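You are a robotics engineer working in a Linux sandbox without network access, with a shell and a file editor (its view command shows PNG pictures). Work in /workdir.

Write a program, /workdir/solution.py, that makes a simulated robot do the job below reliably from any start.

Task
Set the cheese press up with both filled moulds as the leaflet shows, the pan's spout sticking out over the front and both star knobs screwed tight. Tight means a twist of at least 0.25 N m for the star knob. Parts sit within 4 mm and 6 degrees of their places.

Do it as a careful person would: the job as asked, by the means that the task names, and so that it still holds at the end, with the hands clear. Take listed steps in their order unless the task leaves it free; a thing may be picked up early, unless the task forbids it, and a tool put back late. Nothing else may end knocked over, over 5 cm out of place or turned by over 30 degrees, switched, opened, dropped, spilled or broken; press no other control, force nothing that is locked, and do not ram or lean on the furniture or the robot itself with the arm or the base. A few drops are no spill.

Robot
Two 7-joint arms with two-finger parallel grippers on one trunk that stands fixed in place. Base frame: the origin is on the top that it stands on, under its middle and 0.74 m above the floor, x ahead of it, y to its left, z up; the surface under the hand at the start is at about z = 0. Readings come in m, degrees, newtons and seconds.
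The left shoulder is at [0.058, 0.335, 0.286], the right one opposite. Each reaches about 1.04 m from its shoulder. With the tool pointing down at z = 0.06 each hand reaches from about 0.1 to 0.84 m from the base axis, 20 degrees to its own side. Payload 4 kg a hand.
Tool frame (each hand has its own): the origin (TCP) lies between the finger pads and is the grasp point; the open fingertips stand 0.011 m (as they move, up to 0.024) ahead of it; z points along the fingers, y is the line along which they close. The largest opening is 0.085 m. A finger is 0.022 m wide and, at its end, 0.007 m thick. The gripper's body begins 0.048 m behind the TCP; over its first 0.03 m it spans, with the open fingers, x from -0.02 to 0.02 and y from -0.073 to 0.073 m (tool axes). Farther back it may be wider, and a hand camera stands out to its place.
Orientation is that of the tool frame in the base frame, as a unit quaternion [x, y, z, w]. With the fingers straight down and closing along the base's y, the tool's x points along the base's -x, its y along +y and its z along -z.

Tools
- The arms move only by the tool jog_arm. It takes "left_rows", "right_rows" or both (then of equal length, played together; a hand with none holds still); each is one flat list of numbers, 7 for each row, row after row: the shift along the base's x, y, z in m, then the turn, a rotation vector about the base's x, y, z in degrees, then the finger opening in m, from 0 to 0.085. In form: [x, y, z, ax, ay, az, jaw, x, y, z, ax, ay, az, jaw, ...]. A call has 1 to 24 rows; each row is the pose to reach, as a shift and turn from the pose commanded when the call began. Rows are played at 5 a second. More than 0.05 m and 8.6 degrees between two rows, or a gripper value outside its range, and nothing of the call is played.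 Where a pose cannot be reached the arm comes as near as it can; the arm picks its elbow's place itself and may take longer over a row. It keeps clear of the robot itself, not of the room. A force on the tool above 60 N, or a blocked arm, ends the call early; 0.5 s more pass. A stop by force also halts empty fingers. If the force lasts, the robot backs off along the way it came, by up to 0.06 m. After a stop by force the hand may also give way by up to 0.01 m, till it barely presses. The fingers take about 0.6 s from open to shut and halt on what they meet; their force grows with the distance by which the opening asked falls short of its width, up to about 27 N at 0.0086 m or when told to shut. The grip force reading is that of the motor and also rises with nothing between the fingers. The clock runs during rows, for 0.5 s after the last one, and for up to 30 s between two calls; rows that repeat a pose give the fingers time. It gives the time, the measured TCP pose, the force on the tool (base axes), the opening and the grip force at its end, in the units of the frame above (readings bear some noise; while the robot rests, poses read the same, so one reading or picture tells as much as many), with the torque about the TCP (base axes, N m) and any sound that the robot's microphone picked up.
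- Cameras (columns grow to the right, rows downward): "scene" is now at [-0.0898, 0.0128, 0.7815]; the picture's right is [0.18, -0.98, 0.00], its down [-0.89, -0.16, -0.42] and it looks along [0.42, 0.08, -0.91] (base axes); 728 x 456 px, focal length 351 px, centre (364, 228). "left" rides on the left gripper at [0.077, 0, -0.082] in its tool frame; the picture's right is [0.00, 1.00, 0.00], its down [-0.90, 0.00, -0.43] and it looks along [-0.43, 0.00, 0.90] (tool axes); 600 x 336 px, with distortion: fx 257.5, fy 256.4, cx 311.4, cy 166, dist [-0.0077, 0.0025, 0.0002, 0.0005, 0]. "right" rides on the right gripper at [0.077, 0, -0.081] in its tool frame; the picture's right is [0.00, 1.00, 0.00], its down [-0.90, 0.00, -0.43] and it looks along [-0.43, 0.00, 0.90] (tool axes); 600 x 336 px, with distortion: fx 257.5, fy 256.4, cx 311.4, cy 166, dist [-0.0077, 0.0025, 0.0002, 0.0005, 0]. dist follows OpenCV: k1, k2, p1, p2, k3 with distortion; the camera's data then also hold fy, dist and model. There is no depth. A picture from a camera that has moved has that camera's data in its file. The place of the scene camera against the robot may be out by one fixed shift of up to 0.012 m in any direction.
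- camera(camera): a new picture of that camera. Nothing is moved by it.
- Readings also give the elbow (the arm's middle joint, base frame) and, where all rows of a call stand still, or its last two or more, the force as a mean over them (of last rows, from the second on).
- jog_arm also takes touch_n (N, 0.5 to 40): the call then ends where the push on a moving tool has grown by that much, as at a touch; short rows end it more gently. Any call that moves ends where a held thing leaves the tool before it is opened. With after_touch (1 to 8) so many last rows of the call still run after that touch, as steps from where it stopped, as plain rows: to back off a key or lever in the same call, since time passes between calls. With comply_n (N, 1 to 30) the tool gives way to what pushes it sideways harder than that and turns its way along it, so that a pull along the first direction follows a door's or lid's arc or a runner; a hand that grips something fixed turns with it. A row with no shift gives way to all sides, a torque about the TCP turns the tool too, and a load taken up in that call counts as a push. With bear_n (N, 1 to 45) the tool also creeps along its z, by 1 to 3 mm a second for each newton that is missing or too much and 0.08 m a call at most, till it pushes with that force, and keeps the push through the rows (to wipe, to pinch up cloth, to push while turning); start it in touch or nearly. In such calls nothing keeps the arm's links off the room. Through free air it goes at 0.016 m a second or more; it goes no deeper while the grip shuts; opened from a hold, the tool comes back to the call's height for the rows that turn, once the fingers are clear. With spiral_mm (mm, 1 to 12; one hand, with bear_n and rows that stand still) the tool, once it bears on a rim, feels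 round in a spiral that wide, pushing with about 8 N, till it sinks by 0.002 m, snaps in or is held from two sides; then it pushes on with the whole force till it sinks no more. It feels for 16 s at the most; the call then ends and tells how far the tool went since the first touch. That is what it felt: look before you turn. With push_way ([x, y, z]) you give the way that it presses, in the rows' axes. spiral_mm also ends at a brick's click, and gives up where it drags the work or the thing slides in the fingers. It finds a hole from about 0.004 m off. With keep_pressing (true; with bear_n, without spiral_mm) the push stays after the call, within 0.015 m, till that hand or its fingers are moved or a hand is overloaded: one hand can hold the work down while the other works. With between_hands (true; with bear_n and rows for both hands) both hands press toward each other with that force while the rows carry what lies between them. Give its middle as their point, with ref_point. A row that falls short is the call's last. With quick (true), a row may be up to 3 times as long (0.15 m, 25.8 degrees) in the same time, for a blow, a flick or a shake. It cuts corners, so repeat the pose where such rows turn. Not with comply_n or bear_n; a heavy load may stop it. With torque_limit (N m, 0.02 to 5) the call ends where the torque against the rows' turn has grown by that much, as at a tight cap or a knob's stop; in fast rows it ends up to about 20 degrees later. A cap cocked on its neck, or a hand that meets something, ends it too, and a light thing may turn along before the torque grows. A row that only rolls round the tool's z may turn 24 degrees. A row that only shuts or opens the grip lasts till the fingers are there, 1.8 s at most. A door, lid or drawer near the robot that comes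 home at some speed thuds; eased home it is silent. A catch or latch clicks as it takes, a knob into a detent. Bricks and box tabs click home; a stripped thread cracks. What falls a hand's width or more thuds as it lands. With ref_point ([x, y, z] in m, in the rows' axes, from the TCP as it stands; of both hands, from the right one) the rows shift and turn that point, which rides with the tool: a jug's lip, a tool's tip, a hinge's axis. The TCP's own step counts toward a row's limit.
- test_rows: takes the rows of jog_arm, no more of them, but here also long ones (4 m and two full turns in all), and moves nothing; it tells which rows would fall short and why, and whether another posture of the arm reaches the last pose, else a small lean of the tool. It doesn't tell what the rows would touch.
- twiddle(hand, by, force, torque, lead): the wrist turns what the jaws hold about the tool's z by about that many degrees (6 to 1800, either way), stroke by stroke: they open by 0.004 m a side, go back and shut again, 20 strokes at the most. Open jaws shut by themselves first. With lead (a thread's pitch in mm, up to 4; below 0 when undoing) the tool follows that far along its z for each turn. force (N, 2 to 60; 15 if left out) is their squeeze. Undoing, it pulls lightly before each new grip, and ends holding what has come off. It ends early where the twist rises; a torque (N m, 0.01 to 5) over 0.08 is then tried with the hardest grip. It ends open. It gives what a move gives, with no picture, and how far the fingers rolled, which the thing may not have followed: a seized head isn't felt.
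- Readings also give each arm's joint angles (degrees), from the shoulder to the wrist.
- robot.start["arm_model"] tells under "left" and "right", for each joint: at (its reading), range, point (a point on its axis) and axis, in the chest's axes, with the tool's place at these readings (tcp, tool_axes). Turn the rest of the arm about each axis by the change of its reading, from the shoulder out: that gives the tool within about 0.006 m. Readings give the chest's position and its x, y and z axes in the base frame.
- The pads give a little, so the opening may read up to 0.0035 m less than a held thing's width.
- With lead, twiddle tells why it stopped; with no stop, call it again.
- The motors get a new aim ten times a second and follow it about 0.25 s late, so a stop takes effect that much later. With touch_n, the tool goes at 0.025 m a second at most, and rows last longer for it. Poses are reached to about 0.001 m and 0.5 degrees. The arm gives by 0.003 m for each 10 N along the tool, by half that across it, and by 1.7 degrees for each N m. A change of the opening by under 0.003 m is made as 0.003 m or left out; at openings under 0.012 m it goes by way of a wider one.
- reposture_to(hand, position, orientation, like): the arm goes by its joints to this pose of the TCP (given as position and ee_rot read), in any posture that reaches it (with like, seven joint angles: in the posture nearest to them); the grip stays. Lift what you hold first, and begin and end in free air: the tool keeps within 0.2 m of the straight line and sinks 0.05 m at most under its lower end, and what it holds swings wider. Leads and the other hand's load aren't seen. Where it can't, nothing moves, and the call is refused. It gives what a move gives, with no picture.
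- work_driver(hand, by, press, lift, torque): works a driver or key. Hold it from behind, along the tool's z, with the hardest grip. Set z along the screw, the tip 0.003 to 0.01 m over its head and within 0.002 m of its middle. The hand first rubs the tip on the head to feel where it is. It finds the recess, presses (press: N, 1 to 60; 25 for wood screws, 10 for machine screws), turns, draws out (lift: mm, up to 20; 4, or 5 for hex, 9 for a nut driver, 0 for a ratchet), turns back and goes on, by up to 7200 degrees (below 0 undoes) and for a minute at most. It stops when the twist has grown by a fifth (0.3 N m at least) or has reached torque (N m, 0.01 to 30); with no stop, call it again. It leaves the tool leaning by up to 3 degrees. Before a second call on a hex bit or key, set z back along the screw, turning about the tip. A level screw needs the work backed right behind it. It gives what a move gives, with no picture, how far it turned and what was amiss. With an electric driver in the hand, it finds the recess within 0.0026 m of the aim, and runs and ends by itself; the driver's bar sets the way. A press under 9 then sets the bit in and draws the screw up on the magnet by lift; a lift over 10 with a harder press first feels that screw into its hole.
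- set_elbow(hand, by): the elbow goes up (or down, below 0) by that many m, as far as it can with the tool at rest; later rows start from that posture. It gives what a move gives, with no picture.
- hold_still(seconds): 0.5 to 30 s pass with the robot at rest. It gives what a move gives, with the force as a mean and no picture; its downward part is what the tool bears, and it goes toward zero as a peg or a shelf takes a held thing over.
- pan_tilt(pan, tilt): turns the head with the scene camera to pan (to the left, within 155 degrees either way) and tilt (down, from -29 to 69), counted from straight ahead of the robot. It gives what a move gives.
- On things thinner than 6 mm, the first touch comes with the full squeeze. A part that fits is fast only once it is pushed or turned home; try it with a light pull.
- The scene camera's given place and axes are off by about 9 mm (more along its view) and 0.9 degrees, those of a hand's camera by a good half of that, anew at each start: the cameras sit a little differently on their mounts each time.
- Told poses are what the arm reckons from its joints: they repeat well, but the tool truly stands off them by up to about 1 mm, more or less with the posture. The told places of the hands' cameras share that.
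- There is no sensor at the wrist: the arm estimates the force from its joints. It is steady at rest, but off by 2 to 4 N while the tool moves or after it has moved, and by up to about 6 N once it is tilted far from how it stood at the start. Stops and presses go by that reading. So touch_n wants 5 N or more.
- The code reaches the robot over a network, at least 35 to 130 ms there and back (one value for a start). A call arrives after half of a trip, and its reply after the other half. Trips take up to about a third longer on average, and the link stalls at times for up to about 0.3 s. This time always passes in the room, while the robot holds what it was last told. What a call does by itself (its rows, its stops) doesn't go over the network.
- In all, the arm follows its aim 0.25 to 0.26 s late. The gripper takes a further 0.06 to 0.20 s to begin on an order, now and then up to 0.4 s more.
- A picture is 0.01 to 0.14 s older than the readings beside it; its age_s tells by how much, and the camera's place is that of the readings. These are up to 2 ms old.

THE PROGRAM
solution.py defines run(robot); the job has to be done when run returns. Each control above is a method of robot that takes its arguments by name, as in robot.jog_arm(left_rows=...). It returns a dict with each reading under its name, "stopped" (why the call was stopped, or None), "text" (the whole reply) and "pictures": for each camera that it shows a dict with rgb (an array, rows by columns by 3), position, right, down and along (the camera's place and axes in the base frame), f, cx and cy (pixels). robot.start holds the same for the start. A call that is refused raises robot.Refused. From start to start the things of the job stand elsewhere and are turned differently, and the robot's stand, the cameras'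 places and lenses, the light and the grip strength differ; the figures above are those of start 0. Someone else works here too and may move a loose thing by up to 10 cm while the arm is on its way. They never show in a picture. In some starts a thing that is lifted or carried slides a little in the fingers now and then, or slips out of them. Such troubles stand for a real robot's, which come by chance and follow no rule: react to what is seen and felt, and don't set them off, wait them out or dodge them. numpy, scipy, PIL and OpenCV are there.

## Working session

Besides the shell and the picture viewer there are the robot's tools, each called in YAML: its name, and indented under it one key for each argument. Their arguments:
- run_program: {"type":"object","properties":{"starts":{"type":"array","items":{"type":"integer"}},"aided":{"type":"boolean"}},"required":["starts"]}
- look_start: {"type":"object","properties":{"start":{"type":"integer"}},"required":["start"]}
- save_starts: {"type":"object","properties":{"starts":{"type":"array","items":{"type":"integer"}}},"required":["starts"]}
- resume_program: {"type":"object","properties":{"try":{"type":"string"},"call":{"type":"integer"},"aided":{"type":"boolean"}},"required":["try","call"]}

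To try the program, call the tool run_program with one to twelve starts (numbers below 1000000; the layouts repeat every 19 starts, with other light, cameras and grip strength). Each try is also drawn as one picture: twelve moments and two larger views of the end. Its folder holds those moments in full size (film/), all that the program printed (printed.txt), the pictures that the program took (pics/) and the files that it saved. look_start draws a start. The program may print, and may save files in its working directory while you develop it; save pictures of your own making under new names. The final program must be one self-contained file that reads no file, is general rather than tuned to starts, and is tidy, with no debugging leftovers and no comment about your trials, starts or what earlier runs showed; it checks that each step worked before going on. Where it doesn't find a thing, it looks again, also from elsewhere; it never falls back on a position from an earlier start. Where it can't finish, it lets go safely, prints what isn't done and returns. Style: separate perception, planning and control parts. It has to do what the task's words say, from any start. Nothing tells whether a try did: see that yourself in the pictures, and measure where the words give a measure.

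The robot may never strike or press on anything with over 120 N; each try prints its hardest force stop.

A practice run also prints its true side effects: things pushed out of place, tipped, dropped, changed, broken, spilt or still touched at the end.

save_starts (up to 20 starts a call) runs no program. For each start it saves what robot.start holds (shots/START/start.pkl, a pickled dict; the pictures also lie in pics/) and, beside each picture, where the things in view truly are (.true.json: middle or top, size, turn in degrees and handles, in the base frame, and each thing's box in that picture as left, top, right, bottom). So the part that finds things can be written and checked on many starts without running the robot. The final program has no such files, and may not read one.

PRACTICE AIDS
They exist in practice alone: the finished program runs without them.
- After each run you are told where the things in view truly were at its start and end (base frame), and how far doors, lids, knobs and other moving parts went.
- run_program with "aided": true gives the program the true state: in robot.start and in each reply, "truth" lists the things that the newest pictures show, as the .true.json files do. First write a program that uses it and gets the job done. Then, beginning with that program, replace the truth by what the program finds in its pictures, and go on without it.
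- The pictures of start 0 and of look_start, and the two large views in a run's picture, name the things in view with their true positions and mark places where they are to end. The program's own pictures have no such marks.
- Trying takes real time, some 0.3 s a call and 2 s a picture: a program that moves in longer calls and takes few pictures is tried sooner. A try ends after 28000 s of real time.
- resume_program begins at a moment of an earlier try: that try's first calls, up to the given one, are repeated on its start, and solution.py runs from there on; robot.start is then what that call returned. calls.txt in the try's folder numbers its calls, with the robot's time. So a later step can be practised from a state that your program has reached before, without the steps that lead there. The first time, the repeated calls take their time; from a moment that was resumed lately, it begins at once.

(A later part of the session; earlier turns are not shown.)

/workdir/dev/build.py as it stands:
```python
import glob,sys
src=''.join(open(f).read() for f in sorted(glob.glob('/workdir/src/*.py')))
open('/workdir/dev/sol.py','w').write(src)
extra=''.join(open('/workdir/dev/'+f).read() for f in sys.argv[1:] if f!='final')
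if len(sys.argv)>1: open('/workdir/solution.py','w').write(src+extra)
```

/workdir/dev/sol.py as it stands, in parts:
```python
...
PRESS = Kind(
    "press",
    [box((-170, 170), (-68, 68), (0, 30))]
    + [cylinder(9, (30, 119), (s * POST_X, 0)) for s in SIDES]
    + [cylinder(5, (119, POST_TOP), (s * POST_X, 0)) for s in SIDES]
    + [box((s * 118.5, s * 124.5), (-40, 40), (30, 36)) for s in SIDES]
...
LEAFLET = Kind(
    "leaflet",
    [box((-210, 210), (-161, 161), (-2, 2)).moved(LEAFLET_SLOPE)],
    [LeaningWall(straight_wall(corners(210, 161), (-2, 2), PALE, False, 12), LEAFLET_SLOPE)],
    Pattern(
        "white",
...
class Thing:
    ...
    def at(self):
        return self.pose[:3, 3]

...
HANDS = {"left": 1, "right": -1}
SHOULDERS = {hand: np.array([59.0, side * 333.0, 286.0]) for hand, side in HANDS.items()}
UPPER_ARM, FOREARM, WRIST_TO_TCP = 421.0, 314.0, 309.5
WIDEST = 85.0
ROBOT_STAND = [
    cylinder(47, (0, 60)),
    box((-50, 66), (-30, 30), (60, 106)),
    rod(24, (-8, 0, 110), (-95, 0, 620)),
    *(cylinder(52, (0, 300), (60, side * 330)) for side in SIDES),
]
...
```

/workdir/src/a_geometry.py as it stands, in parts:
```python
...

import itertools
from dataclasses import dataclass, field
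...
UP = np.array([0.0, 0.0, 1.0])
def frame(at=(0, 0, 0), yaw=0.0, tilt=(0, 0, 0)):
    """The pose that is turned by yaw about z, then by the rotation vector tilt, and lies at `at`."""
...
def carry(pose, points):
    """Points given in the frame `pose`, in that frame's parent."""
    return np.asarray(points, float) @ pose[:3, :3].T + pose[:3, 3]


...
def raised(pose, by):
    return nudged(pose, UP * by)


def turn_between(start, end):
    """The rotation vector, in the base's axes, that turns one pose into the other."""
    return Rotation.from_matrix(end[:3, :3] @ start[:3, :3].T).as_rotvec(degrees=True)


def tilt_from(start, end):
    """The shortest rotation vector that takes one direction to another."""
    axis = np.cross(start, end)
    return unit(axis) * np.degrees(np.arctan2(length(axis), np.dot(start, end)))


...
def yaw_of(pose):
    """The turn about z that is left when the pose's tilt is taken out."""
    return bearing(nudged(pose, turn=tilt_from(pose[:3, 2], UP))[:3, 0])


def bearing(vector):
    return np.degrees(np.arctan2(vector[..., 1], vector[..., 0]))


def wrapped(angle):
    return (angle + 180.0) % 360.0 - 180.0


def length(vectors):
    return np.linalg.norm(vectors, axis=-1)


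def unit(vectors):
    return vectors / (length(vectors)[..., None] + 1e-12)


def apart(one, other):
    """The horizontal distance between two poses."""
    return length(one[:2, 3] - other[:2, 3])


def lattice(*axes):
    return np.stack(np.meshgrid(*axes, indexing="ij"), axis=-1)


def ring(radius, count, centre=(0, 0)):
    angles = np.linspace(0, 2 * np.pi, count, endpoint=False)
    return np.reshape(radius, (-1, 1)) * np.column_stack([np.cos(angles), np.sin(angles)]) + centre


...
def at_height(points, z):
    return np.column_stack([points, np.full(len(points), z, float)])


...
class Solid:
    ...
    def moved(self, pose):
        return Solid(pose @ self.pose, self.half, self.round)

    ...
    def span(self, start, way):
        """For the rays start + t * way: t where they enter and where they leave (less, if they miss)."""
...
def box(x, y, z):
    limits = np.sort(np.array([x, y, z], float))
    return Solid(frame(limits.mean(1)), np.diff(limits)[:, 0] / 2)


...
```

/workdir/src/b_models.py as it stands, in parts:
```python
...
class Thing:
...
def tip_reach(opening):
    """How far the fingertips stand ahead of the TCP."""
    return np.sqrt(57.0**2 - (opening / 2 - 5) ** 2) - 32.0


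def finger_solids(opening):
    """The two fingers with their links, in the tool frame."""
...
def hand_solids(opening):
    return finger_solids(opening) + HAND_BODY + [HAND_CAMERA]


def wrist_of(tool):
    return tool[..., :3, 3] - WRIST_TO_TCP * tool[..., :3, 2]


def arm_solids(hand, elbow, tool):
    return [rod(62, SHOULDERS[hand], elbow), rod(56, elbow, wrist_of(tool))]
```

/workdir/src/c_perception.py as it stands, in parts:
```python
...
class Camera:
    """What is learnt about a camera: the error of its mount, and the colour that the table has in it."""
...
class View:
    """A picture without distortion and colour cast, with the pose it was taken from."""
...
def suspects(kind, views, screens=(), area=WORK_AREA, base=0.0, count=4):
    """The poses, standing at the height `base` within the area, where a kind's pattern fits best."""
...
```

```bash
cd /workdir; cat > src/e_planning.py <<'E'
# ======================================================================================
# Planning
# ======================================================================================

DOWN = frame(tilt=(180, 0, 0))
EYE_IN_TOOL = np.array([77.0, 0.0, -82.0])
GAZE_IN_TOOL = unit(np.array([-0.33, 0.0, 0.94]))
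MARGINS = (2, 4, 7, 11, 16)


def tool_frame(place):
    """The tool's pose for a place: x, y, z, the bearing of its camera's side, and its lean about x and y."""
    return frame(place[:3], place[3], (place[4], place[5], 0)) @ DOWN


def place_of(hand, tool, roll_near=0.0):
    """The place for a tool pose, with its bearing wound so that the wrist's roll is near `roll_near`."""
    upright = tool @ DOWN
    middle = bearing(wrist_of(tool) - SHOULDERS[hand]) + roll_near
    return np.array([*tool[:3, 3], middle + wrapped(yaw_of(upright) - middle), *tilt_from(UP, upright[:3, 2])[:2]])


def parking(hand):
    return tool_frame((290, HANDS[hand] * 610, 300, HANDS[hand] * 50, 0, 0))


def beyond(value, limit, scale):
    return (np.maximum(value - limit, 0) / scale) ** 2


def strain(hand, tools):
    """How awkward tool poses are for an arm with its elbow up; from about 4 on they are out of reach."""
    reach = wrist_of(tools) - SHOULDERS[hand]
    distance, out = length(reach), unit(reach * [1, 1, 0])
    lift = np.arcsin(reach[..., 2] / distance) + np.arccos(
        np.clip((UPPER_ARM**2 + distance**2 - FOREARM**2) / (2 * UPPER_ARM * distance), -1, 1)
    )
    forearm = unit(reach - UPPER_ARM * (out * np.cos(lift)[..., None] + UP * np.sin(lift)[..., None]))
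    pointing = tools[..., :3, 2]
    bend = np.degrees(np.arccos(np.clip((forearm * pointing).sum(-1), -1, 1)))
    roll = np.degrees(np.arccos(np.clip((unit(np.cross(pointing, forearm)) * tools[..., :3, 1]).sum(-1), -1, 1)))
    swing = HANDS[hand] * bearing(reach)
    return (
        beyond(300, distance, 25) + beyond(distance, 680, 24) + beyond(190, length(reach[..., :2]), 45)
        + beyond(bend, 100, 10) + beyond(25, bend, 18) + beyond(roll, 110, 28)
        + beyond(-55, swing, 25) + beyond(swing, 100, 25) + 0.1 * (roll / 90) ** 2
    )


class Relief:
    """The height of whatever stands on the table, seen from above."""

    CELL, CORNER, CELLS = 2.0, np.array([-200.0, -1000.0]), np.array([600, 1000])

    def __init__(self, solids):
        self.heights = np.zeros(self.CELLS, np.float32)
        self._widened = {}
        for solid in solids:
            extent = np.abs(solid.pose[:2, :3]) @ solid.half
            low, high = self._cells(solid.pose[:2, 3] - extent), self._cells(solid.pose[:2, 3] + extent) + 1
            xs, ys = (self.CORNER[i] + self.CELL * np.arange(low[i], high[i]) for i in (0, 1))
            enter, leave = solid.span(lattice(xs, ys, [2000.0])[:, :, 0], -UP)
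            patch = self.heights[low[0] : high[0], low[1] : high[1]]
            np.maximum(patch, np.where(enter < leave, 2000 - enter, 0), out=patch, casting="unsafe")

    def _cells(self, points):
        return np.clip(np.rint((points[..., :2] - self.CORNER) / self.CELL).astype(int), 0, self.CELLS - 1)

    def under(self, points, margin=0):
        """The greatest height within `margin` of each point."""
        if margin not in self._widened:
            width = 2 * round(margin / self.CELL) + 1
            self._widened[margin] = cv2.dilate(self.heights, cv2.getStructuringElement(cv2.MORPH_ELLIPSE, (width, width)))
        cells = self._cells(points)
        return self._widened[margin][cells[..., 0], cells[..., 1]]

    def clearance(self, tool, opening):
        """The room that the hand has at a pose and on its way straight down to it; 0 if it touches something."""
        skin = hand_skin(round(opening))
        points = carry(tool, skin)
        behind_tips = tip_reach(opening) - skin[:, 2]
        room = 0
        for margin in MARGINS:
            if (points[:, 2] - np.minimum(margin, 0.3 * behind_tips) < self.under(points, margin)).any():
                break
            room = margin
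        return room


@functools.cache
def hand_skin(opening):
    return np.vstack([solid.skin(np.clip(solid.half.mean() * 0.7, 7, 20)) for solid in hand_solids(opening)])


def crowding(room):
    """The cost of having only so much room."""
    return np.inf if room == 0 else 6.0 / room - 6.0 / MARGINS[-1]


def in_between(start, end, step, turn):
    """Places from one to another, without the first, at most `step` mm and `turn` degrees apart."""
    count = max(length(end[:3] - start[:3]) / step, length(end[3:] - start[3:]) / turn)
    return np.linspace(start, end, max(1, int(np.ceil(count))) + 1)[1:]


def tool_frames(places):
    turns = Rotation.from_rotvec(at_height(places[:, 4:], 0), degrees=True)
    turns = turns * Rotation.from_rotvec(places[:, 3:4] * UP, degrees=True)
    poses = np.tile(np.eye(4), (len(places), 1, 1))
    poses[:, :3, :3], poses[:, :3, 3] = turns.as_matrix(), places[:, :3]
    return poses @ DOWN


def routes(hand, start, goal, hull, relief, loaded):
    """Ways from one place to another as lists of corner places, the best first.

    `hull` holds points of the hand and its load in the tool frame. A load travels low.
    """
    margin, headroom, floor = (10, 14, 45) if loaded else (24, 25, 95)

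    def lowest(one, other):
        tools = tool_frames(np.vstack([one, in_between(one, other, 14, 5)]))
        points = np.einsum("nij,kj->nki", tools[:, :3, :3], hull) + tools[:, None, :3, 3] * [1, 1, 0]
        return (np.maximum(relief.under(points, margin) + headroom, floor) - points[..., 2]).max()

    def lifted(place, z):
        return np.array([*place[:2], z, *place[3:]])

    def way_by(via):
        if via is None:
            z = lowest(start, goal)
            return [start, lifted(start, max(z, start[2])), lifted(goal, max(z, goal[2])), goal]
        first, second = lowest(start, via), lowest(via, goal)
        if not loaded:
            first = second = max(first, second, (start[2] + goal[2]) / 2)
        return [start, lifted(start, max(first, start[2])), lifted(via, first), lifted(via, second),
                lifted(goal, max(second, goal[2])), goal]

    def cost(way):
        places = np.vstack([in_between(a, b, 30, 12) for a, b in itertools.pairwise(way)])
        ends = strain(hand, tool_frames(np.array([start, goal]))).max()
        awkward = np.maximum(strain(hand, tool_frames(places)) - ends, 0).max()
        heights = places[:, 2].max() + places[:, 2].mean()
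        return len(places) / 40 + awkward + heights / (150 if loaded else 1500) + len(way) / 40

    ways = [way_by(None)]
    if length(goal[:2] - start[:2]) > 40 or abs(goal[3] - start[3]) > 40:
        spots = [ring(110, 8, (start[:2] + goal[:2]) / 2), ring(220, 8, (start[:2] + goal[:2]) / 2)]
        spots += [ring(radius, 8, goal[:2]) for radius in (75, 150) if loaded]
        for spot in np.vstack(spots):
            before, after = length(spot - start[:2]), length(goal[:2] - spot)
            for share in [before / (before + after)] + [1.0] * loaded:
                ways.append(way_by(np.array([*spot, 0, *(start + share * (goal - start))[3:]])))
    return sorted(ways, key=cost)


def viewpoint(hand, target, distance, relief, opening, wish=None):
    """A tool pose whose camera looks at a point from the given distance, at the lowest cost; None if none.

    `wish` gives a further cost for a pose.
    """
    sight = EYE_IN_TOOL + distance * GAZE_IN_TOOL
    choices = []
    for yaw, pitch in itertools.product(range(0, 360, 15), (-15, 0, 15, 30)):
        tool = frame(yaw=yaw) @ frame(tilt=(0, -pitch, 0)) @ DOWN
        tool[:3, 3] = target - tool[:3, :3] @ sight
        choices.append((strain(hand, tool) + ((pitch - 12) / 35) ** 2 + (wish(tool) if wish else 0), tool))
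    for cost, tool in sorted(choices, key=lambda choice: choice[0]):
        if cost < 5 and relief.clearance(raised(tool, -15), opening) == MARGINS[-1]:
            return tool
    return None


E
cat > src/g_control.py <<'E'
# ======================================================================================
# Control
# ======================================================================================


class Setback(Exception):
    """A step did not work out; it may be tried again."""


class Rig:
    """The robot, with its newest readings."""

    def __init__(self, robot):
        self.robot, self.readings = robot, robot.start
        self.cameras = {name: Camera() for name in ("scene", *HANDS)}
        self.arms = {hand: Arm(self, hand) for hand in HANDS}

    def call(self, control, **arguments):
        try:
            self.readings = getattr(self.robot, control)(**arguments)
        except self.robot.Refused as refusal:
            raise Setback(f"{control} was refused: {refusal}") from refusal
        return self.readings

    def view_of(self, name, picture):
        solids = list(ROBOT_STAND)
        for hand, arm in self.arms.items():
            shape = finger_solids(arm.opening) if hand == name else hand_solids(arm.opening)
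            solids += [solid.moved(arm.tool) for solid in shape] + arm_solids(hand, arm.elbow, arm.tool)
        return View(self.cameras[name], picture, solids)

    def look(self, name):
        self.call("hold_still", seconds=0.5)
        return self.view_of(name, self.robot.camera(camera=name)["pictures"][name])


class Arm:
    """One arm. `aim` is the pose and `jaw` the opening that it was last told to take."""

    def __init__(self, rig, hand):
        self.rig, self.hand = rig, hand
        self.aim, self.jaw = self.tool, min(self.opening, WIDEST)
        self.load = None
        self.grip = None

    def reading(self, name):
        return np.array(self.rig.readings[f"{self.hand}_{name}"], float)

    @property
    def tool(self):
        pose = frame(self.reading("position") * 1000)
        pose[:3, :3] = Rotation.from_quat(self.reading("ee_rot")).as_matrix()
        return pose

    @property
    def opening(self):
        return float(self.reading("gripper_width")) * 1000

    @property
    def elbow(self):
        return self.reading("elbow") * 1000

    @property
    def place(self):
        """The place of the aim, wound as the wrist is."""
        roll = -HANDS[self.hand] * self.reading("joint angles")[6]
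        return place_of(self.hand, self.aim, np.clip(roll, -120, 120))

    def _rows(self, tools):
        rows = [[*(tool[:3, 3] - self.aim[:3, 3]) / 1000, *turn_between(self.aim, tool), self.jaw / 1000] for tool in tools]
        return {f"{self.hand}_rows": [float(number) for row in rows for number in row]}

    def play(self, tools, **options):
        """Runs through poses; tells whether a touch or twist ended that. Any other stop is a Setback."""
        for first in range(0, len(tools), 20):
            batch = tools[first : first + 20]
            stopped = self.rig.call("jog_arm", **self._rows(batch), **options)["stopped"]
            self.aim = self.tool if stopped else batch[-1]
            if self.load and "left the tool" in (stopped or ""):
                self._note_loss()
            if stopped and "asked" in stopped:
                return True
            if stopped:
                raise Setback(f"the {self.hand} arm was stopped: {stopped}")
        return False

    def _note_loss(self):
        lost, self.load = self.load, None
        lost.pose = self.tool @ self.grip
        raise Setback(f"the {lost.kind.name} slipped out of the {self.hand} hand")

    def reaches(self, way):
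        places = np.vstack([in_between(a, b, 250, 60) for a, b in itertools.pairwise(way)])
        return "every row is in reach" in self.rig.robot.test_rows(**self._rows(tool_frames(places[:24])))["text"]

    def follow(self, way):
        """Goes along a way, with a moment's rest at each corner, so as not to cut it."""
        step, turn = (26, 6) if self.load else (44, 8)
        places = []
        for start, end in itertools.pairwise(way):
            if np.abs(end - start).max() > 0.05:
                places += places[-1:] + list(in_between(start, end, step, turn))
        if places:
            self.play(tool_frames(np.array(places)))

    def go(self, tool, step=20.0, **options):
        """Goes straight to a nearby pose, by the shortest turn; tells whether a touch ended that."""
        start, end = self.place, place_of(self.hand, tool)
        end[3] = start[3] + wrapped(end[3] - start[3])
        return self.play(tool_frames(in_between(start, end, step, 6)), **options)

    def settle(self, tool):
        """Goes to a nearby pose and takes out what the arm then still lacks."""
        self.go(tool)
        for _ in range(2):
            if length(self.tool[:3, 3] - tool[:3, 3]) < 0.45 and length(turn_between(self.tool, tool)) < 0.25:
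                break
            self.aim = self.tool
            self.go(tool)

    def set_jaw(self, opening):
        self.jaw = float(np.clip(opening, 0, WIDEST))
        self.play([self.aim])


E
sed -i 's/^import itertools/import functools\nimport itertools/' src/a_geometry.py
cat > dev/t_survey.py <<'E'

import pickle
def run(robot):
    rig=Rig(robot); LOG=[]
    def look(c,tag):
        rd=rig.call('hold_still',seconds=0.5); r=robot.camera(camera=c); LOG.append((tag,c,r,rd))
        if c!='scene': print(tag,c,rd[c+'_joint angles'],np.round(rig.arms[c].tool[:3,3]),round(float(strain(c,rig.arms[c].tool)),2))
    for c in robot.start['pictures']: LOG.append(('start',c,robot.start,robot.start))
    V=[rig.view_of(c,p) for c,p in robot.start['pictures'].items()]
    leaf=Thing(LEAFLET,suspects(LEAFLET,V,count=1)[0]); press=Thing(PRESS,suspects(PRESS,V,[leaf],count=1)[0])
    wall=box((leaf.at[0]+110,1000),(-1000,1000),(0,1500))
    def relief(h):
        o=rig.arms['left' if h=='right' else 'right']
        return Relief(ROBOT_STAND+leaf.solids+press.solids+[wall,box((0,800),(-800,800),(0,70))]+[s.moved(o.tool) for s in hand_solids(o.opening)])
    def travel(h,tool):
        a=rig.arms[h]; R=relief(h)
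        for k,way in enumerate(routes(h,a.place,place_of(h,tool),hand_skin(round(a.opening)),R,False)[:5]):
            if a.reaches(way):
                if k: print('route',k)
                return a.follow(way)
        print('NO ROUTE',h,place_of(h,tool).round())
    try:
        for h in HANDS: travel(h,parking(h))
        look('scene','parked')
        for h,s in HANDS.items():
            R=relief(h)
            def roll(r): return lambda t: ((wrapped(place_of(h,t)[3]-bearing(wrist_of(t)-SHOULDERS[h]))-r)/25)**2
            end=press.at+[0,s*120,30]
            for tag,tgt,d,w in [('wide',(270,s*470,0),430,None),('wide',(570,s*450,0),430,None),('wide',(520,s*130,0),430,None),
                  ('press',press.at+[0,0,30],330,roll(90)),('press',end,220,roll(70)),('press',end,220,roll(-20)),('press',press.at+[0,0,30],300,roll(-100)),('wide',(170,s*110,0),400,None)]:
                t=viewpoint(h,np.array(tgt,float),d,R,85,w)
                if t is None: print('no viewpoint',h,tag,tgt); continue
                travel(h,t); look(h,tag)
            travel(h,parking(h)); print('parked',rig.readings[h+'_joint angles'])
    finally:
        pickle.dump(LOG,open('survey.pkl','wb'))
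E
python dev/build.py t_survey.py; python -c "import solution"
```

```text
(no output)
```

run_program:
  starts: [2,3]
  aided: true

```text
start 2: the program ran to its end; ended at 79 s after 94 calls; force stops 0; side effects: none; picture: runs/011_start2/film.png
truly, at the start (base frame, m): whey pan middle [0.222, 0.397, 0.011], turned -96.0 degrees; draining grid middle [0.45, 0.4, 0.015], turned -24.0 degrees; filled cheese mould middle [0.173, -0.217, 0.031], turned 0.0 degrees; wooden follower middle [0.423, -0.231, 0.02], turned -116.0 degrees; thick washer middle [0.132, 0.0, 0.003], turned -157.0 degrees; filled cheese mould middle [0.285, -0.37, 0.031], turned -68.0 degrees; wooden follower middle [0.441, -0.402, 0.02], turned -111.0 degrees; thick washer middle [0.421, -0.133, 0.008], turned -111.0 degrees; press beam middle [0.607, 0.171, 0.011], turned 4.0 degrees; star knob middle [0.483, -0.035, 0.022], turned -92.0 degrees; star knob middle [0.491, -0.104, 0.022], turned -90.0 degrees; leaflet middle [0.678, -0.127, 0.133], turned -93.0 degrees
truly, at the end (base frame, m): whey pan middle [0.222, 0.397, 0.011], turned -96.0 degrees; draining grid middle [0.45, 0.4, 0.015], turned -24.0 degrees; filled cheese mould middle [0.173, -0.217, 0.031], turned 0.0 degrees; wooden follower middle [0.423, -0.231, 0.02], turned -116.0 degrees; thick washer middle [0.132, 0.0, 0.003], turned -157.0 degrees; filled cheese mould middle [0.285, -0.37, 0.031], turned -68.0 degrees; wooden follower middle [0.441, -0.402, 0.02], turned -111.0 degrees; thick washer middle [0.421, -0.133, 0.008], turned -111.0 degrees; press beam middle [0.607, 0.171, 0.011], turned 4.0 degrees; star knob middle [0.483, -0.035, 0.022], turned -92.0 degrees; star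 knob middle [0.491, -0.104, 0.022], turned -90.0 degrees
NO ROUTE left [290. 610. 300.  50.  -0.  -0.]
NO ROUTE right [ 290. -610.  300.  -50.   -0.    0.]
NO ROUTE left [265. 450. 330.  75.  14.  -4.]
wide left [-7.9, 18.3, -45.9, 80.5, 13.0, 86.7, 142.7] [431. 159. 360.] 2.88
NO ROUTE left [550. 445. 330.  15.   4. -14.]
wide left [-7.9, 18.3, -45.9, 80.5, 13.0, 86.7, 142.7] [431. 159. 360.] 2.88
wide left [8.0, 14.0, -17.6, 88.8, 3.1, 62.8, 4.4] [503. 141. 329.] 0.0
press left [32.4, 11.0, -13.1, 103.7, 2.7, 65.4, -91.3] [323.  80. 260.] 0.1
press left [23.5, 10.6, -11.2, 127.9, 3.1, 41.8, -66.8] [296. 174. 156.] 0.05
press left [15.2, 11.1, -19.5, 127.8, 5.6, 41.9, 21.3] [298. 180. 156.] 0.01
press left [1.3, 18.8, -39.1, 106.0, -3.5, 60.9, 97.9] [322.  78. 230.] 0.15
wide left [-7.1, -20.0, -31.1, 122.5, -26.2, 74.4, 89.7] [176. 132. 299.] 0.07
parked [-47.6, 8.7, 3.8, 98.4, -0.6, 73.3, 1.6]
NO ROUTE right [ 265. -450.  330.  -75.  -14.   -4.]
wide right [-29.4, 16.7, -65.8, 82.0, 15.4, 90.7, 144.9] [ 410. -208.  388.] 3.57
NO ROUTE right [ 550. -445.  330.  -15.   -4.  -14.]
wide right [-29.4, 16.7, -65.8, 82.0, 15.4, 90.7, 144.9] [ 410. -208.  388.] 3.57
wide right [-2.0, 15.7, -31.3, 88.3, 8.2, 63.3, 0.1] [ 503. -140.  330.] 0.0
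press right [7.3, 33.3, -60.1, 89.7, 15.2, 68.3, 68.0] [320.  36. 260.] 0.11
press right [-12.8, 25.0, -55.0, 123.9, 11.1, 35.5, 57.8] [309. -99. 150.] 0.11
press right [37.5, 9.6, -20.7, 134.4, 24.7, 25.0, -48.8] [268. -82. 150.] 0.03
press right [47.0, 23.7, -11.9, 91.6, 5.4, 65.2, -105.5] [316.  40. 231.] 0.13
wide right [26.3, -16.5, -10.2, 122.9, -18.1, 68.8, 74.7] [ 176. -132.  300.] 0.07
parked [-22.0, 8.8, 34.0, 99.5, -5.1, 73.2, 7.1]

start 3: the program ran to its end; ended at 87 s after 85 calls; force stops 0; side effects: none; picture: runs/011_start3/film.png
truly, at the start (base frame, m): whey pan middle [0.202, 0.58, 0.011], turned -116.0 degrees; draining grid middle [0.435, 0.621, 0.015], turned -85.0 degrees; filled cheese mould middle [0.151, 0.027, 0.031], turned -81.0 degrees; wooden follower middle [0.415, 0.014, 0.02], turned -178.0 degrees; thick washer middle [0.696, 0.356, 0.003], turned 58.0 degrees; filled cheese mould middle [0.289, -0.101, 0.031], turned 77.0 degrees; wooden follower middle [0.433, -0.1, 0.02], turned -2.0 degrees; thick washer middle [0.457, 0.279, 0.003], turned -168.0 degrees; press beam middle [0.601, 0.522, 0.011], turned -89.0 degrees; star knob middle [0.514, 0.18, 0.022], turned -90.0 degrees; star knob middle [0.491, 0.106, 0.022], turned -95.0 degrees; leaflet middle [0.685, 0.085, 0.133], turned -92.0 degrees
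truly, at the end (base frame, m): whey pan middle [0.202, 0.58, 0.011], turned -116.0 degrees; draining grid middle [0.435, 0.621, 0.015], turned -85.0 degrees; filled cheese mould middle [0.151, 0.027, 0.031], turned -81.0 degrees; wooden follower middle [0.415, 0.014, 0.02], turned -178.0 degrees; thick washer middle [0.696, 0.356, 0.003], turned 58.0 degrees; filled cheese mould middle [0.289, -0.101, 0.031], turned 77.0 degrees; wooden follower middle [0.433, -0.1, 0.02], turned -2.0 degrees; thick washer middle [0.457, 0.279, 0.003], turned -168.0 degrees; press beam middle [0.601, 0.522, 0.011], turned -89.0 degrees; star knob middle [0.514, 0.18, 0.022], turned -90.0 degrees; star knob middle [0.491, 0.106, 0.022], turned -95.0 degrees
NO ROUTE right [ 290. -610.  300.  -50.   -0.    0.]
wide left [-18.3, -16.4, -3.1, 117.5, 12.6, 71.8, -62.9] [264. 451. 329.] 0.05
wide left [-14.9, 15.9, -2.5, 85.5, 1.4, 63.7, -3.0] [550. 445. 330.] 0.0
wide left [6.9, 14.0, -19.3, 88.9, 3.9, 62.8, 3.7] [502. 141. 330.] 0.0
press left [18.2, -4.3, -19.9, 121.6, 15.3, 61.4, -90.4] [304. 228. 260.] 0.11
press left [-4.2, 8.0, 3.8, 130.9, -0.8, 41.1, -66.5] [323. 364. 156.] 0.06
press left [-8.9, 7.7, 0.1, 131.2, -0.1, 41.1, 23.8] [320. 369. 156.] 0.01
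press left [-9.7, 0.8, -3.3, 123.5, -17.5, 58.5, 106.0] [324. 279. 230.] 0.14
wide left [2.2, -18.3, -25.9, 122.4, -23.6, 72.5, 84.8] [176. 132. 300.] 0.06
parked [-39.3, 8.4, 13.8, 98.9, -2.2, 73.0, 3.6]
NO ROUTE right [ 265. -450.  330.  -75.  -14.   -4.]
wide right [46.0, 22.2, -1.3, 82.1, 0.5, 75.6, 132.7] [376.   9. 288.] 0.88
NO ROUTE right [ 550. -445.  330.  -15.   -4.  -14.]
wide right [46.0, 22.2, -1.3, 82.1, 0.5, 75.6, 132.7] [376.   9. 288.] 0.88
wide right [44.0, 13.3, 28.8, 90.3, -11.1, 63.4, 17.1] [ 502. -140.  330.] 0.0
press right [55.0, 44.2, -1.6, 51.1, -13.6, 82.0, 80.3] [344. 228. 260.] 0.08
press right [47.6, 33.1, -0.4, 93.8, -18.2, 49.9, 83.5] [343.  96. 151.] 0.09
press right [86.3, 28.3, 31.7, 107.4, -19.3, 34.7, 0.2] [298. 102. 150.] 0.14
press right [78.3, 52.8, 45.5, 45.5, -34.6, 91.2, -77.9] [343. 237. 231.] 0.26
wide right [88.7, -21.7, 30.7, 124.1, 0.2, 64.3, 46.0] [ 176. -132.  300.] 0.07
parked [10.2, 20.8, 83.2, 100.3, -21.1, 78.1, 26.9]
```

```bash
cd /workdir; python - <<'E'
import re
p='src/g_control.py'; s=open(p).read()
old=s[s.index("    def _rows(self, tools):"):s.index("    def play(")]
new='''    def _rows(self, tools):
        rows, previous = [], np.zeros(3)
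        for tool in tools:
            turn = turn_between(self.aim, tool)
            previous = min(turn, turn - 360 * unit(turn), key=lambda choice: length(choice - previous))
            rows += [*(tool[:3, 3] - self.aim[:3, 3]) / 1000, *previous, self.jaw / 1000]
        return {f"{self.hand}_rows": [float(number) for number in rows]}

'''
s=s.replace(old,new)
s=s.replace('''    def set_jaw(self''','''    def straighten(self):
        """Brings the elbow back over the shoulder; for use at the parking place."""
        if abs(self.reading("joint angles")[2]) > 20:
            self.rig.call(
                "reposture_to",
                hand=self.hand,
                position=(self.aim[:3, 3] / 1000).tolist(),
                orientation=Rotation.from_matrix(self.aim[:3, :3]).as_quat().tolist(),
                like=[-50, 9, 0, 99, 0, 73, 0],
            )
            self.aim = self.tool

    def set_jaw(self''')
open(p,'w').write(s)
p='dev/t_survey.py'; s=open(p).read()
s=s.replace("print('NO ROUTE',h,place_of(h,tool).round())","print('NO ROUTE',h,place_of(h,tool).round(),robot.test_rows(**a._rows(tool_frames(np.vstack([in_between(p,q,250,60) for p,q in itertools.pairwise(way)]))))['text'][:400])")
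s=s.replace("print('parked',rig.readings[h+'_joint angles'])","q=rig.readings[h+'_joint angles']; rig.arms[h].straighten(); print('parked',q,rig.readings[h+'_joint angles'],rig.arms[h].tool[:3,3])")
s=s.replace("if c!='scene': print(","if c!='scene' and strain(c,rig.arms[c].tool)>0.5: print(")
open(p,'w').write(s)
E
python dev/build.py t_survey.py; python -c "import solution"
```

```text
(no output)
```

run_program:
  starts: [2,3,1,4,10,12,9,8]
  aided: true

```text
start 2: the program ran to its end; ended at 100 s after 79 calls; force stops 0; side effects: none; picture: runs/012_start2/film.png
truly, at the start (base frame, m): whey pan middle [0.222, 0.397, 0.011], turned -96.0 degrees; draining grid middle [0.45, 0.4, 0.015], turned -24.0 degrees; filled cheese mould middle [0.173, -0.217, 0.031], turned 0.0 degrees; wooden follower middle [0.423, -0.231, 0.02], turned -116.0 degrees; thick washer middle [0.132, 0.0, 0.003], turned -157.0 degrees; filled cheese mould middle [0.285, -0.37, 0.031], turned -68.0 degrees; wooden follower middle [0.441, -0.402, 0.02], turned -111.0 degrees; thick washer middle [0.421, -0.133, 0.008], turned -111.0 degrees; press beam middle [0.607, 0.171, 0.011], turned 4.0 degrees; star knob middle [0.483, -0.035, 0.022], turned -92.0 degrees; star knob middle [0.491, -0.104, 0.022], turned -90.0 degrees; leaflet middle [0.678, -0.127, 0.133], turned -93.0 degrees
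truly, at the end (base frame, m): whey pan middle [0.222, 0.397, 0.011], turned -96.0 degrees; draining grid middle [0.45, 0.4, 0.015], turned -24.0 degrees; filled cheese mould middle [0.173, -0.217, 0.031], turned 0.0 degrees; wooden follower middle [0.423, -0.231, 0.02], turned -116.0 degrees; thick washer middle [0.132, 0.0, 0.003], turned -157.0 degrees; filled cheese mould middle [0.285, -0.37, 0.031], turned -68.0 degrees; wooden follower middle [0.441, -0.402, 0.02], turned -111.0 degrees; thick washer middle [0.421, -0.133, 0.008], turned -111.0 degrees; press beam middle [0.607, 0.171, 0.011], turned 4.0 degrees; star knob middle [0.483, -0.035, 0.022], turned -92.0 degrees; star knob middle [0.491, -0.104, 0.022], turned -90.0 degrees
parked [-103.2, 22.0, -71.7, 96.8, 21.1, 77.1, -22.2] [-52.6, 8.5, -2.1, 98.6, 0.3, 73.0, 0.5] [289.7 609.7 300.1]
parked [-39.1, 8.4, 13.9, 98.9, -2.2, 72.9, 3.4] [-39.1, 8.4, 13.9, 98.9, -2.2, 72.9, 3.4] [ 290.3 -610.9  299.4]

start 3: the program ran to its end; ended at 98 s after 78 calls; force stops 0; side effects: none; picture: runs/012_start3/film.png
truly, at the start (base frame, m): whey pan middle [0.202, 0.58, 0.011], turned -116.0 degrees; draining grid middle [0.435, 0.621, 0.015], turned -85.0 degrees; filled cheese mould middle [0.151, 0.027, 0.031], turned -81.0 degrees; wooden follower middle [0.415, 0.014, 0.02], turned -178.0 degrees; thick washer middle [0.696, 0.356, 0.003], turned 58.0 degrees; filled cheese mould middle [0.289, -0.101, 0.031], turned 77.0 degrees; wooden follower middle [0.433, -0.1, 0.02], turned -2.0 degrees; thick washer middle [0.457, 0.279, 0.003], turned -168.0 degrees; press beam middle [0.601, 0.522, 0.011], turned -89.0 degrees; star knob middle [0.514, 0.18, 0.022], turned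 -90.0 degrees; star knob middle [0.491, 0.106, 0.022], turned -95.0 degrees; leaflet middle [0.685, 0.085, 0.133], turned -92.0 degrees
truly, at the end (base frame, m): whey pan middle [0.202, 0.58, 0.011], turned -116.0 degrees; draining grid middle [0.435, 0.621, 0.015], turned -85.0 degrees; filled cheese mould middle [0.151, 0.027, 0.031], turned -81.0 degrees; wooden follower middle [0.415, 0.014, 0.02], turned -178.0 degrees; thick washer middle [0.696, 0.356, 0.003], turned 58.0 degrees; filled cheese mould middle [0.289, -0.101, 0.031], turned 77.0 degrees; wooden follower middle [0.433, -0.1, 0.02], turned -2.0 degrees; thick washer middle [0.457, 0.279, 0.003], turned -168.0 degrees; press beam middle [0.601, 0.522, 0.011], turned -89.0 degrees; star knob middle [0.514, 0.18, 0.022], turned -90.0 degrees; star knob middle [0.491, 0.106, 0.022], turned -95.0 degrees
parked [-39.4, 8.3, 13.5, 99.1, -2.1, 72.9, 2.9] [-39.4, 8.3, 13.5, 99.1, -2.1, 72.9, 2.9] [289.3 609.8 299.4]
parked [-6.4, 10.8, 53.8, 99.9, -9.2, 73.9, 11.9] [-51.3, 8.5, -0.7, 98.6, 0.3, 72.9, 0.4] [ 290.4 -610.3  300.2]

start 1: the program ran to its end; ended at 109 s after 81 calls; force stops 0; side effects: none; picture: runs/012_start1/film.png
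truly, at the start (base frame, m): whey pan middle [0.212, 0.261, 0.011], turned -80.0 degrees; draining grid middle [0.409, 0.272, 0.015], turned -105.0 degrees; filled cheese mould middle [0.262, -0.299, 0.031], turned -40.0 degrees; wooden follower middle [0.487, -0.433, 0.02], turned 170.0 degrees; thick washer middle [0.354, -0.35, 0.003], turned 9.0 degrees; filled cheese mould middle [0.259, -0.466, 0.031], turned -53.0 degrees; wooden follower middle [0.386, -0.257, 0.02], turned -90.0 degrees; thick washer middle [0.47, -0.022, 0.003], turned 172.0 degrees; press beam middle [0.614, 0.217, 0.011], turned 111.0 degrees; star knob middle [0.521, -0.134, 0.022], turned -133.0 degrees; star knob middle [0.487, -0.229, 0.022], turned 114.0 degrees; leaflet middle [0.685, -0.183, 0.133], turned -92.0 degrees
truly, at the end (base frame, m): whey pan middle [0.212, 0.261, 0.011], turned -80.0 degrees; draining grid middle [0.409, 0.272, 0.015], turned -105.0 degrees; filled cheese mould middle [0.262, -0.299, 0.031], turned -40.0 degrees; wooden follower middle [0.487, -0.433, 0.02], turned 170.0 degrees; thick washer middle [0.354, -0.35, 0.003], turned 9.0 degrees; filled cheese mould middle [0.259, -0.466, 0.031], turned -53.0 degrees; wooden follower middle [0.386, -0.257, 0.02], turned -90.0 degrees; thick washer middle [0.47, -0.022, 0.003], turned 172.0 degrees; press beam middle [0.614, 0.217, 0.011], turned 111.0 degrees; star knob middle [0.521, -0.134, 0.022], turned -133.0 degrees; star knob middle [0.487, -0.229, 0.022], turned 114.0 degrees
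parked [-33.1, 8.5, 20.9, 98.9, -3.3, 73.3, 4.7] [-51.1, 8.5, -0.3, 98.5, 0.0, 73.1, 0.9] [289.8 609.6 300.6]
parked [98.0, -9.2, 147.4, 99.5, 5.2, 73.0, -1.9] [-48.1, 8.4, 2.8, 98.7, 0.0, 72.9, 1.0] [ 290.2 -610.4  299.9]

start 4: the program ran to its end; ended at 105 s after 80 calls; force stops 0; side effects: none; picture: runs/012_start4/film.png
truly, at the start (base frame, m): whey pan middle [0.334, 0.289, 0.011], turned -111.0 degrees; draining grid middle [0.587, 0.254, 0.015], turned -101.0 degrees; filled cheese mould middle [0.173, -0.314, 0.031], turned -75.0 degrees; wooden follower middle [0.182, -0.034, 0.02], turned 146.0 degrees; thick washer middle [0.491, -0.019, 0.003], turned 34.0 degrees; filled cheese mould middle [0.344, -0.473, 0.031], turned -55.0 degrees; wooden follower middle [0.352, -0.34, 0.02], turned -41.0 degrees; press beam middle [0.592, 0.091, 0.011], turned -177.0 degrees; star knob middle [0.508, -0.138, 0.022], turned -103.0 degrees; star knob middle [0.484, -0.344, 0.014], turned -19.0 degrees; leaflet middle [0.692, -0.22, 0.133], turned -90.0 degrees
truly, at the end (base frame, m): whey pan middle [0.334, 0.289, 0.011], turned -111.0 degrees; draining grid middle [0.587, 0.254, 0.015], turned -101.0 degrees; filled cheese mould middle [0.173, -0.314, 0.031], turned -75.0 degrees; wooden follower middle [0.182, -0.034, 0.02], turned 146.0 degrees; thick washer middle [0.491, -0.019, 0.003], turned 34.0 degrees; filled cheese mould middle [0.344, -0.473, 0.031], turned -55.0 degrees; wooden follower middle [0.352, -0.34, 0.02], turned -41.0 degrees; thick washer middle [0.124, -0.405, 0.003], turned 108.0 degrees; press beam middle [0.592, 0.091, 0.011], turned -177.0 degrees; star knob middle [0.508, -0.138, 0.022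], turned -103.0 degrees; star knob middle [0.484, -0.344, 0.014], turned -19.0 degrees
parked [-37.3, 8.5, 15.8, 98.9, -2.4, 73.1, 3.4] [-37.3, 8.5, 15.8, 98.9, -2.4, 73.1, 3.4] [290.  610.4 299.6]
parked [-104.6, 43.2, -99.9, 96.9, 42.4, 91.8, -47.6] [-51.8, 8.3, -1.3, 98.6, 0.3, 72.9, 0.6] [ 289.9 -609.2  300.7]

start 10: the program ran to its end; ended at 98 s after 79 calls; force stops 0; side effects: none; picture: runs/012_start10/film.png
truly, at the start (base frame, m): whey pan middle [0.16, 0.077, 0.011], turned -97.0 degrees; draining grid middle [0.377, 0.178, 0.015], turned -73.0 degrees; filled cheese mould middle [0.231, -0.403, 0.031], turned -70.0 degrees; wooden follower middle [0.404, -0.386, 0.02], turned 94.0 degrees; thick washer middle [0.433, -0.259, 0.011], turned -141.0 degrees; filled cheese mould middle [0.317, -0.582, 0.031], turned 25.0 degrees; wooden follower middle [0.523, -0.452, 0.02], turned -177.0 degrees; thick washer middle [0.466, -0.088, 0.003], turned 47.0 degrees; press beam middle [0.587, 0.136, 0.011], turned -99.0 degrees; star knob middle [0.528, -0.231, 0.022], turned -87.0 degrees; star knob middle [0.514, -0.3, 0.022], turned -90.0 degrees; leaflet middle [0.683, -0.287, 0.133], turned -91.0 degrees
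truly, at the end (base frame, m): whey pan middle [0.16, 0.077, 0.011], turned -97.0 degrees; draining grid middle [0.377, 0.178, 0.015], turned -73.0 degrees; filled cheese mould middle [0.231, -0.403, 0.031], turned -70.0 degrees; wooden follower middle [0.404, -0.386, 0.02], turned 94.0 degrees; thick washer middle [0.433, -0.259, 0.011], turned -141.0 degrees; filled cheese mould middle [0.317, -0.582, 0.031], turned 25.0 degrees; wooden follower middle [0.523, -0.452, 0.02], turned -177.0 degrees; thick washer middle [0.466, -0.088, 0.003], turned 47.0 degrees; press beam middle [0.587, 0.136, 0.011], turned -99.0 degrees; star knob middle [0.528, -0.231, 0.022], turned -87.0 degrees; star knob middle [0.514, -0.3, 0.022], turned -90.0 degrees
parked [-23.9, 8.8, 32.0, 99.5, -5.1, 73.2, 7.1] [-48.2, 8.4, 3.1, 98.7, -0.5, 72.9, 1.3] [289.8 609.7 299.7]
parked [-24.1, 8.9, 31.8, 99.3, -5.2, 73.4, 7.0] [-49.6, 8.6, 1.6, 98.6, -0.5, 73.0, 1.3] [ 290.1 -610.5  299.7]

start 12: the program ran to its end; ended at 105 s after 80 calls; force stops 0; side effects: none; picture: runs/012_start12/film.png
truly, at the start (base frame, m): whey pan middle [0.298, 0.486, 0.011], turned -78.0 degrees; draining grid middle [0.469, 0.419, 0.015], turned 87.0 degrees; filled cheese mould middle [0.382, -0.079, 0.031], turned -72.0 degrees; wooden follower middle [0.347, -0.337, 0.02], turned -23.0 degrees; thick washer middle [0.114, 0.129, 0.003], turned 91.0 degrees; filled cheese mould middle [0.152, -0.162, 0.031], turned -99.0 degrees; wooden follower middle [0.519, -0.239, 0.02], turned 134.0 degrees; thick washer middle [0.425, 0.061, 0.01], turned 21.0 degrees; press beam middle [0.584, 0.486, 0.011], turned 94.0 degrees; star knob middle [0.519, 0.039, 0.022], turned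 -168.0 degrees; star knob middle [0.506, -0.106, 0.014], turned 18.0 degrees; leaflet middle [0.677, 0.054, 0.133], turned -90.0 degrees
truly, at the end (base frame, m): whey pan middle [0.298, 0.486, 0.011], turned -78.0 degrees; draining grid middle [0.469, 0.419, 0.015], turned 87.0 degrees; filled cheese mould middle [0.382, -0.079, 0.031], turned -72.0 degrees; wooden follower middle [0.347, -0.337, 0.02], turned -23.0 degrees; thick washer middle [0.114, 0.129, 0.003], turned 91.0 degrees; filled cheese mould middle [0.152, -0.162, 0.031], turned -99.0 degrees; wooden follower middle [0.519, -0.239, 0.02], turned 134.0 degrees; thick washer middle [0.425, 0.061, 0.01], turned 21.0 degrees; press beam middle [0.584, 0.486, 0.011], turned 94.0 degrees; star knob middle [0.519, 0.039, 0.022], turned -168.0 degrees; star knob middle [0.506, -0.106, 0.014], turned 18.0 degrees
parked [1.0, 13.1, 64.6, 100.0, -12.4, 74.9, 16.1] [-50.5, 8.6, 0.2, 98.4, 0.1, 73.2, 0.7] [289.8 610.2 300.4]
parked [-8.9, 10.1, 50.0, 100.0, -8.0, 73.4, 10.8] [-49.3, 8.4, 1.7, 98.6, -0.3, 73.0, 1.1] [ 290.3 -609.7  300.6]

start 9: the program ran to its end; ended at 102 s after 78 calls; force stops 0; side effects: none; picture: runs/012_start9/film.png
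truly, at the start (base frame, m): whey pan middle [0.232, 0.564, 0.011], turned -90.0 degrees; draining grid middle [0.41, 0.543, 0.015], turned -97.0 degrees; filled cheese mould middle [0.113, -0.007, 0.031], turned -106.0 degrees; wooden follower middle [0.243, -0.067, 0.02], turned 157.0 degrees; thick washer middle [0.394, 0.269, 0.003], turned 143.0 degrees; filled cheese mould middle [0.12, -0.131, 0.031], turned -162.0 degrees; wooden follower middle [0.364, -0.06, 0.02], turned 175.0 degrees; thick washer middle [0.356, 0.076, 0.003], turned -47.0 degrees; press beam middle [0.547, 0.53, 0.011], turned 98.0 degrees; star knob middle [0.45, 0.115, 0.022], turned -89.0 degrees; star knob middle [0.452, 0.039, 0.022], turned 85.0 degrees; leaflet middle [0.626, 0.111, 0.133], turned -96.0 degrees
truly, at the end (base frame, m): whey pan middle [0.232, 0.564, 0.011], turned -90.0 degrees; draining grid middle [0.41, 0.543, 0.015], turned -97.0 degrees; filled cheese mould middle [0.113, -0.007, 0.031], turned -106.0 degrees; wooden follower middle [0.243, -0.067, 0.02], turned 157.0 degrees; thick washer middle [0.394, 0.269, 0.003], turned 143.0 degrees; filled cheese mould middle [0.12, -0.131, 0.031], turned -162.0 degrees; wooden follower middle [0.364, -0.06, 0.02], turned 175.0 degrees; thick washer middle [0.356, 0.076, 0.003], turned -47.0 degrees; press beam middle [0.547, 0.53, 0.011], turned 98.0 degrees; star knob middle [0.45, 0.115, 0.022], turned -89.0 degrees; star knob middle [0.452, 0.039, 0.022], turned 85.0 degrees
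parked [-40.7, 8.5, 11.9, 98.7, -1.9, 73.3, 2.8] [-40.7, 8.5, 11.9, 98.7, -1.9, 73.3, 2.8] [289.5 610.  300.2]
parked [-6.8, 10.7, 53.0, 100.0, -9.0, 73.7, 11.7] [-50.8, 8.4, -0.2, 98.7, 0.2, 72.8, 0.5] [ 289.9 -609.6  299.9]

start 8: the program ran to its end; ended at 98 s after 78 calls; force stops 0; side effects: none; picture: runs/012_start8/film.png
truly, at the start (base frame, m): whey pan middle [0.194, 0.14, 0.011], turned -64.0 degrees; draining grid middle [0.48, 0.179, 0.015], turned -65.0 degrees; filled cheese mould middle [0.18, -0.39, 0.031], turned -135.0 degrees; wooden follower middle [0.445, -0.421, 0.02], turned 104.0 degrees; thick washer middle [0.21, -0.204, 0.003], turned 17.0 degrees; filled cheese mould middle [0.305, -0.498, 0.031], turned -95.0 degrees; wooden follower middle [0.416, -0.526, 0.02], turned 12.0 degrees; thick washer middle [0.409, -0.255, 0.003], turned -8.0 degrees; press beam middle [0.642, 0.179, 0.011], turned -100.0 degrees; star knob middle [0.491, -0.232, 0.022], turned -85.0 degrees; star knob middle [0.514, -0.3, 0.022], turned -90.0 degrees; scrubbing brush middle [0.719, -0.687, 0.042], turned -70.0 degrees; leaflet middle [0.683, -0.302, 0.133], turned -86.0 degrees
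truly, at the end (base frame, m): whey pan middle [0.194, 0.14, 0.011], turned -64.0 degrees; draining grid middle [0.48, 0.179, 0.015], turned -65.0 degrees; filled cheese mould middle [0.18, -0.39, 0.031], turned -135.0 degrees; wooden follower middle [0.445, -0.421, 0.02], turned 104.0 degrees; thick washer middle [0.21, -0.204, 0.003], turned 17.0 degrees; filled cheese mould middle [0.305, -0.498, 0.031], turned -95.0 degrees; wooden follower middle [0.416, -0.526, 0.02], turned 12.0 degrees; thick washer middle [0.409, -0.255, 0.003], turned -8.0 degrees; press beam middle [0.642, 0.179, 0.011], turned -100.0 degrees; star knob middle [0.491, -0.232, 0.022], turned -85.0 degrees; star knob middle [0.514, -0.3, 0.022], turned -90.0 degrees
parked [-33.9, 8.4, 19.9, 99.1, -3.0, 73.2, 4.1] [-33.9, 8.4, 19.9, 99.1, -3.0, 73.2, 4.1] [289.4 610.5 300.4]
parked [-22.4, 9.0, 33.6, 99.3, -5.3, 73.5, 6.9] [-50.4, 8.7, 0.5, 98.5, -0.1, 73.1, 0.9] [ 289.8 -610.1  299.5]
```

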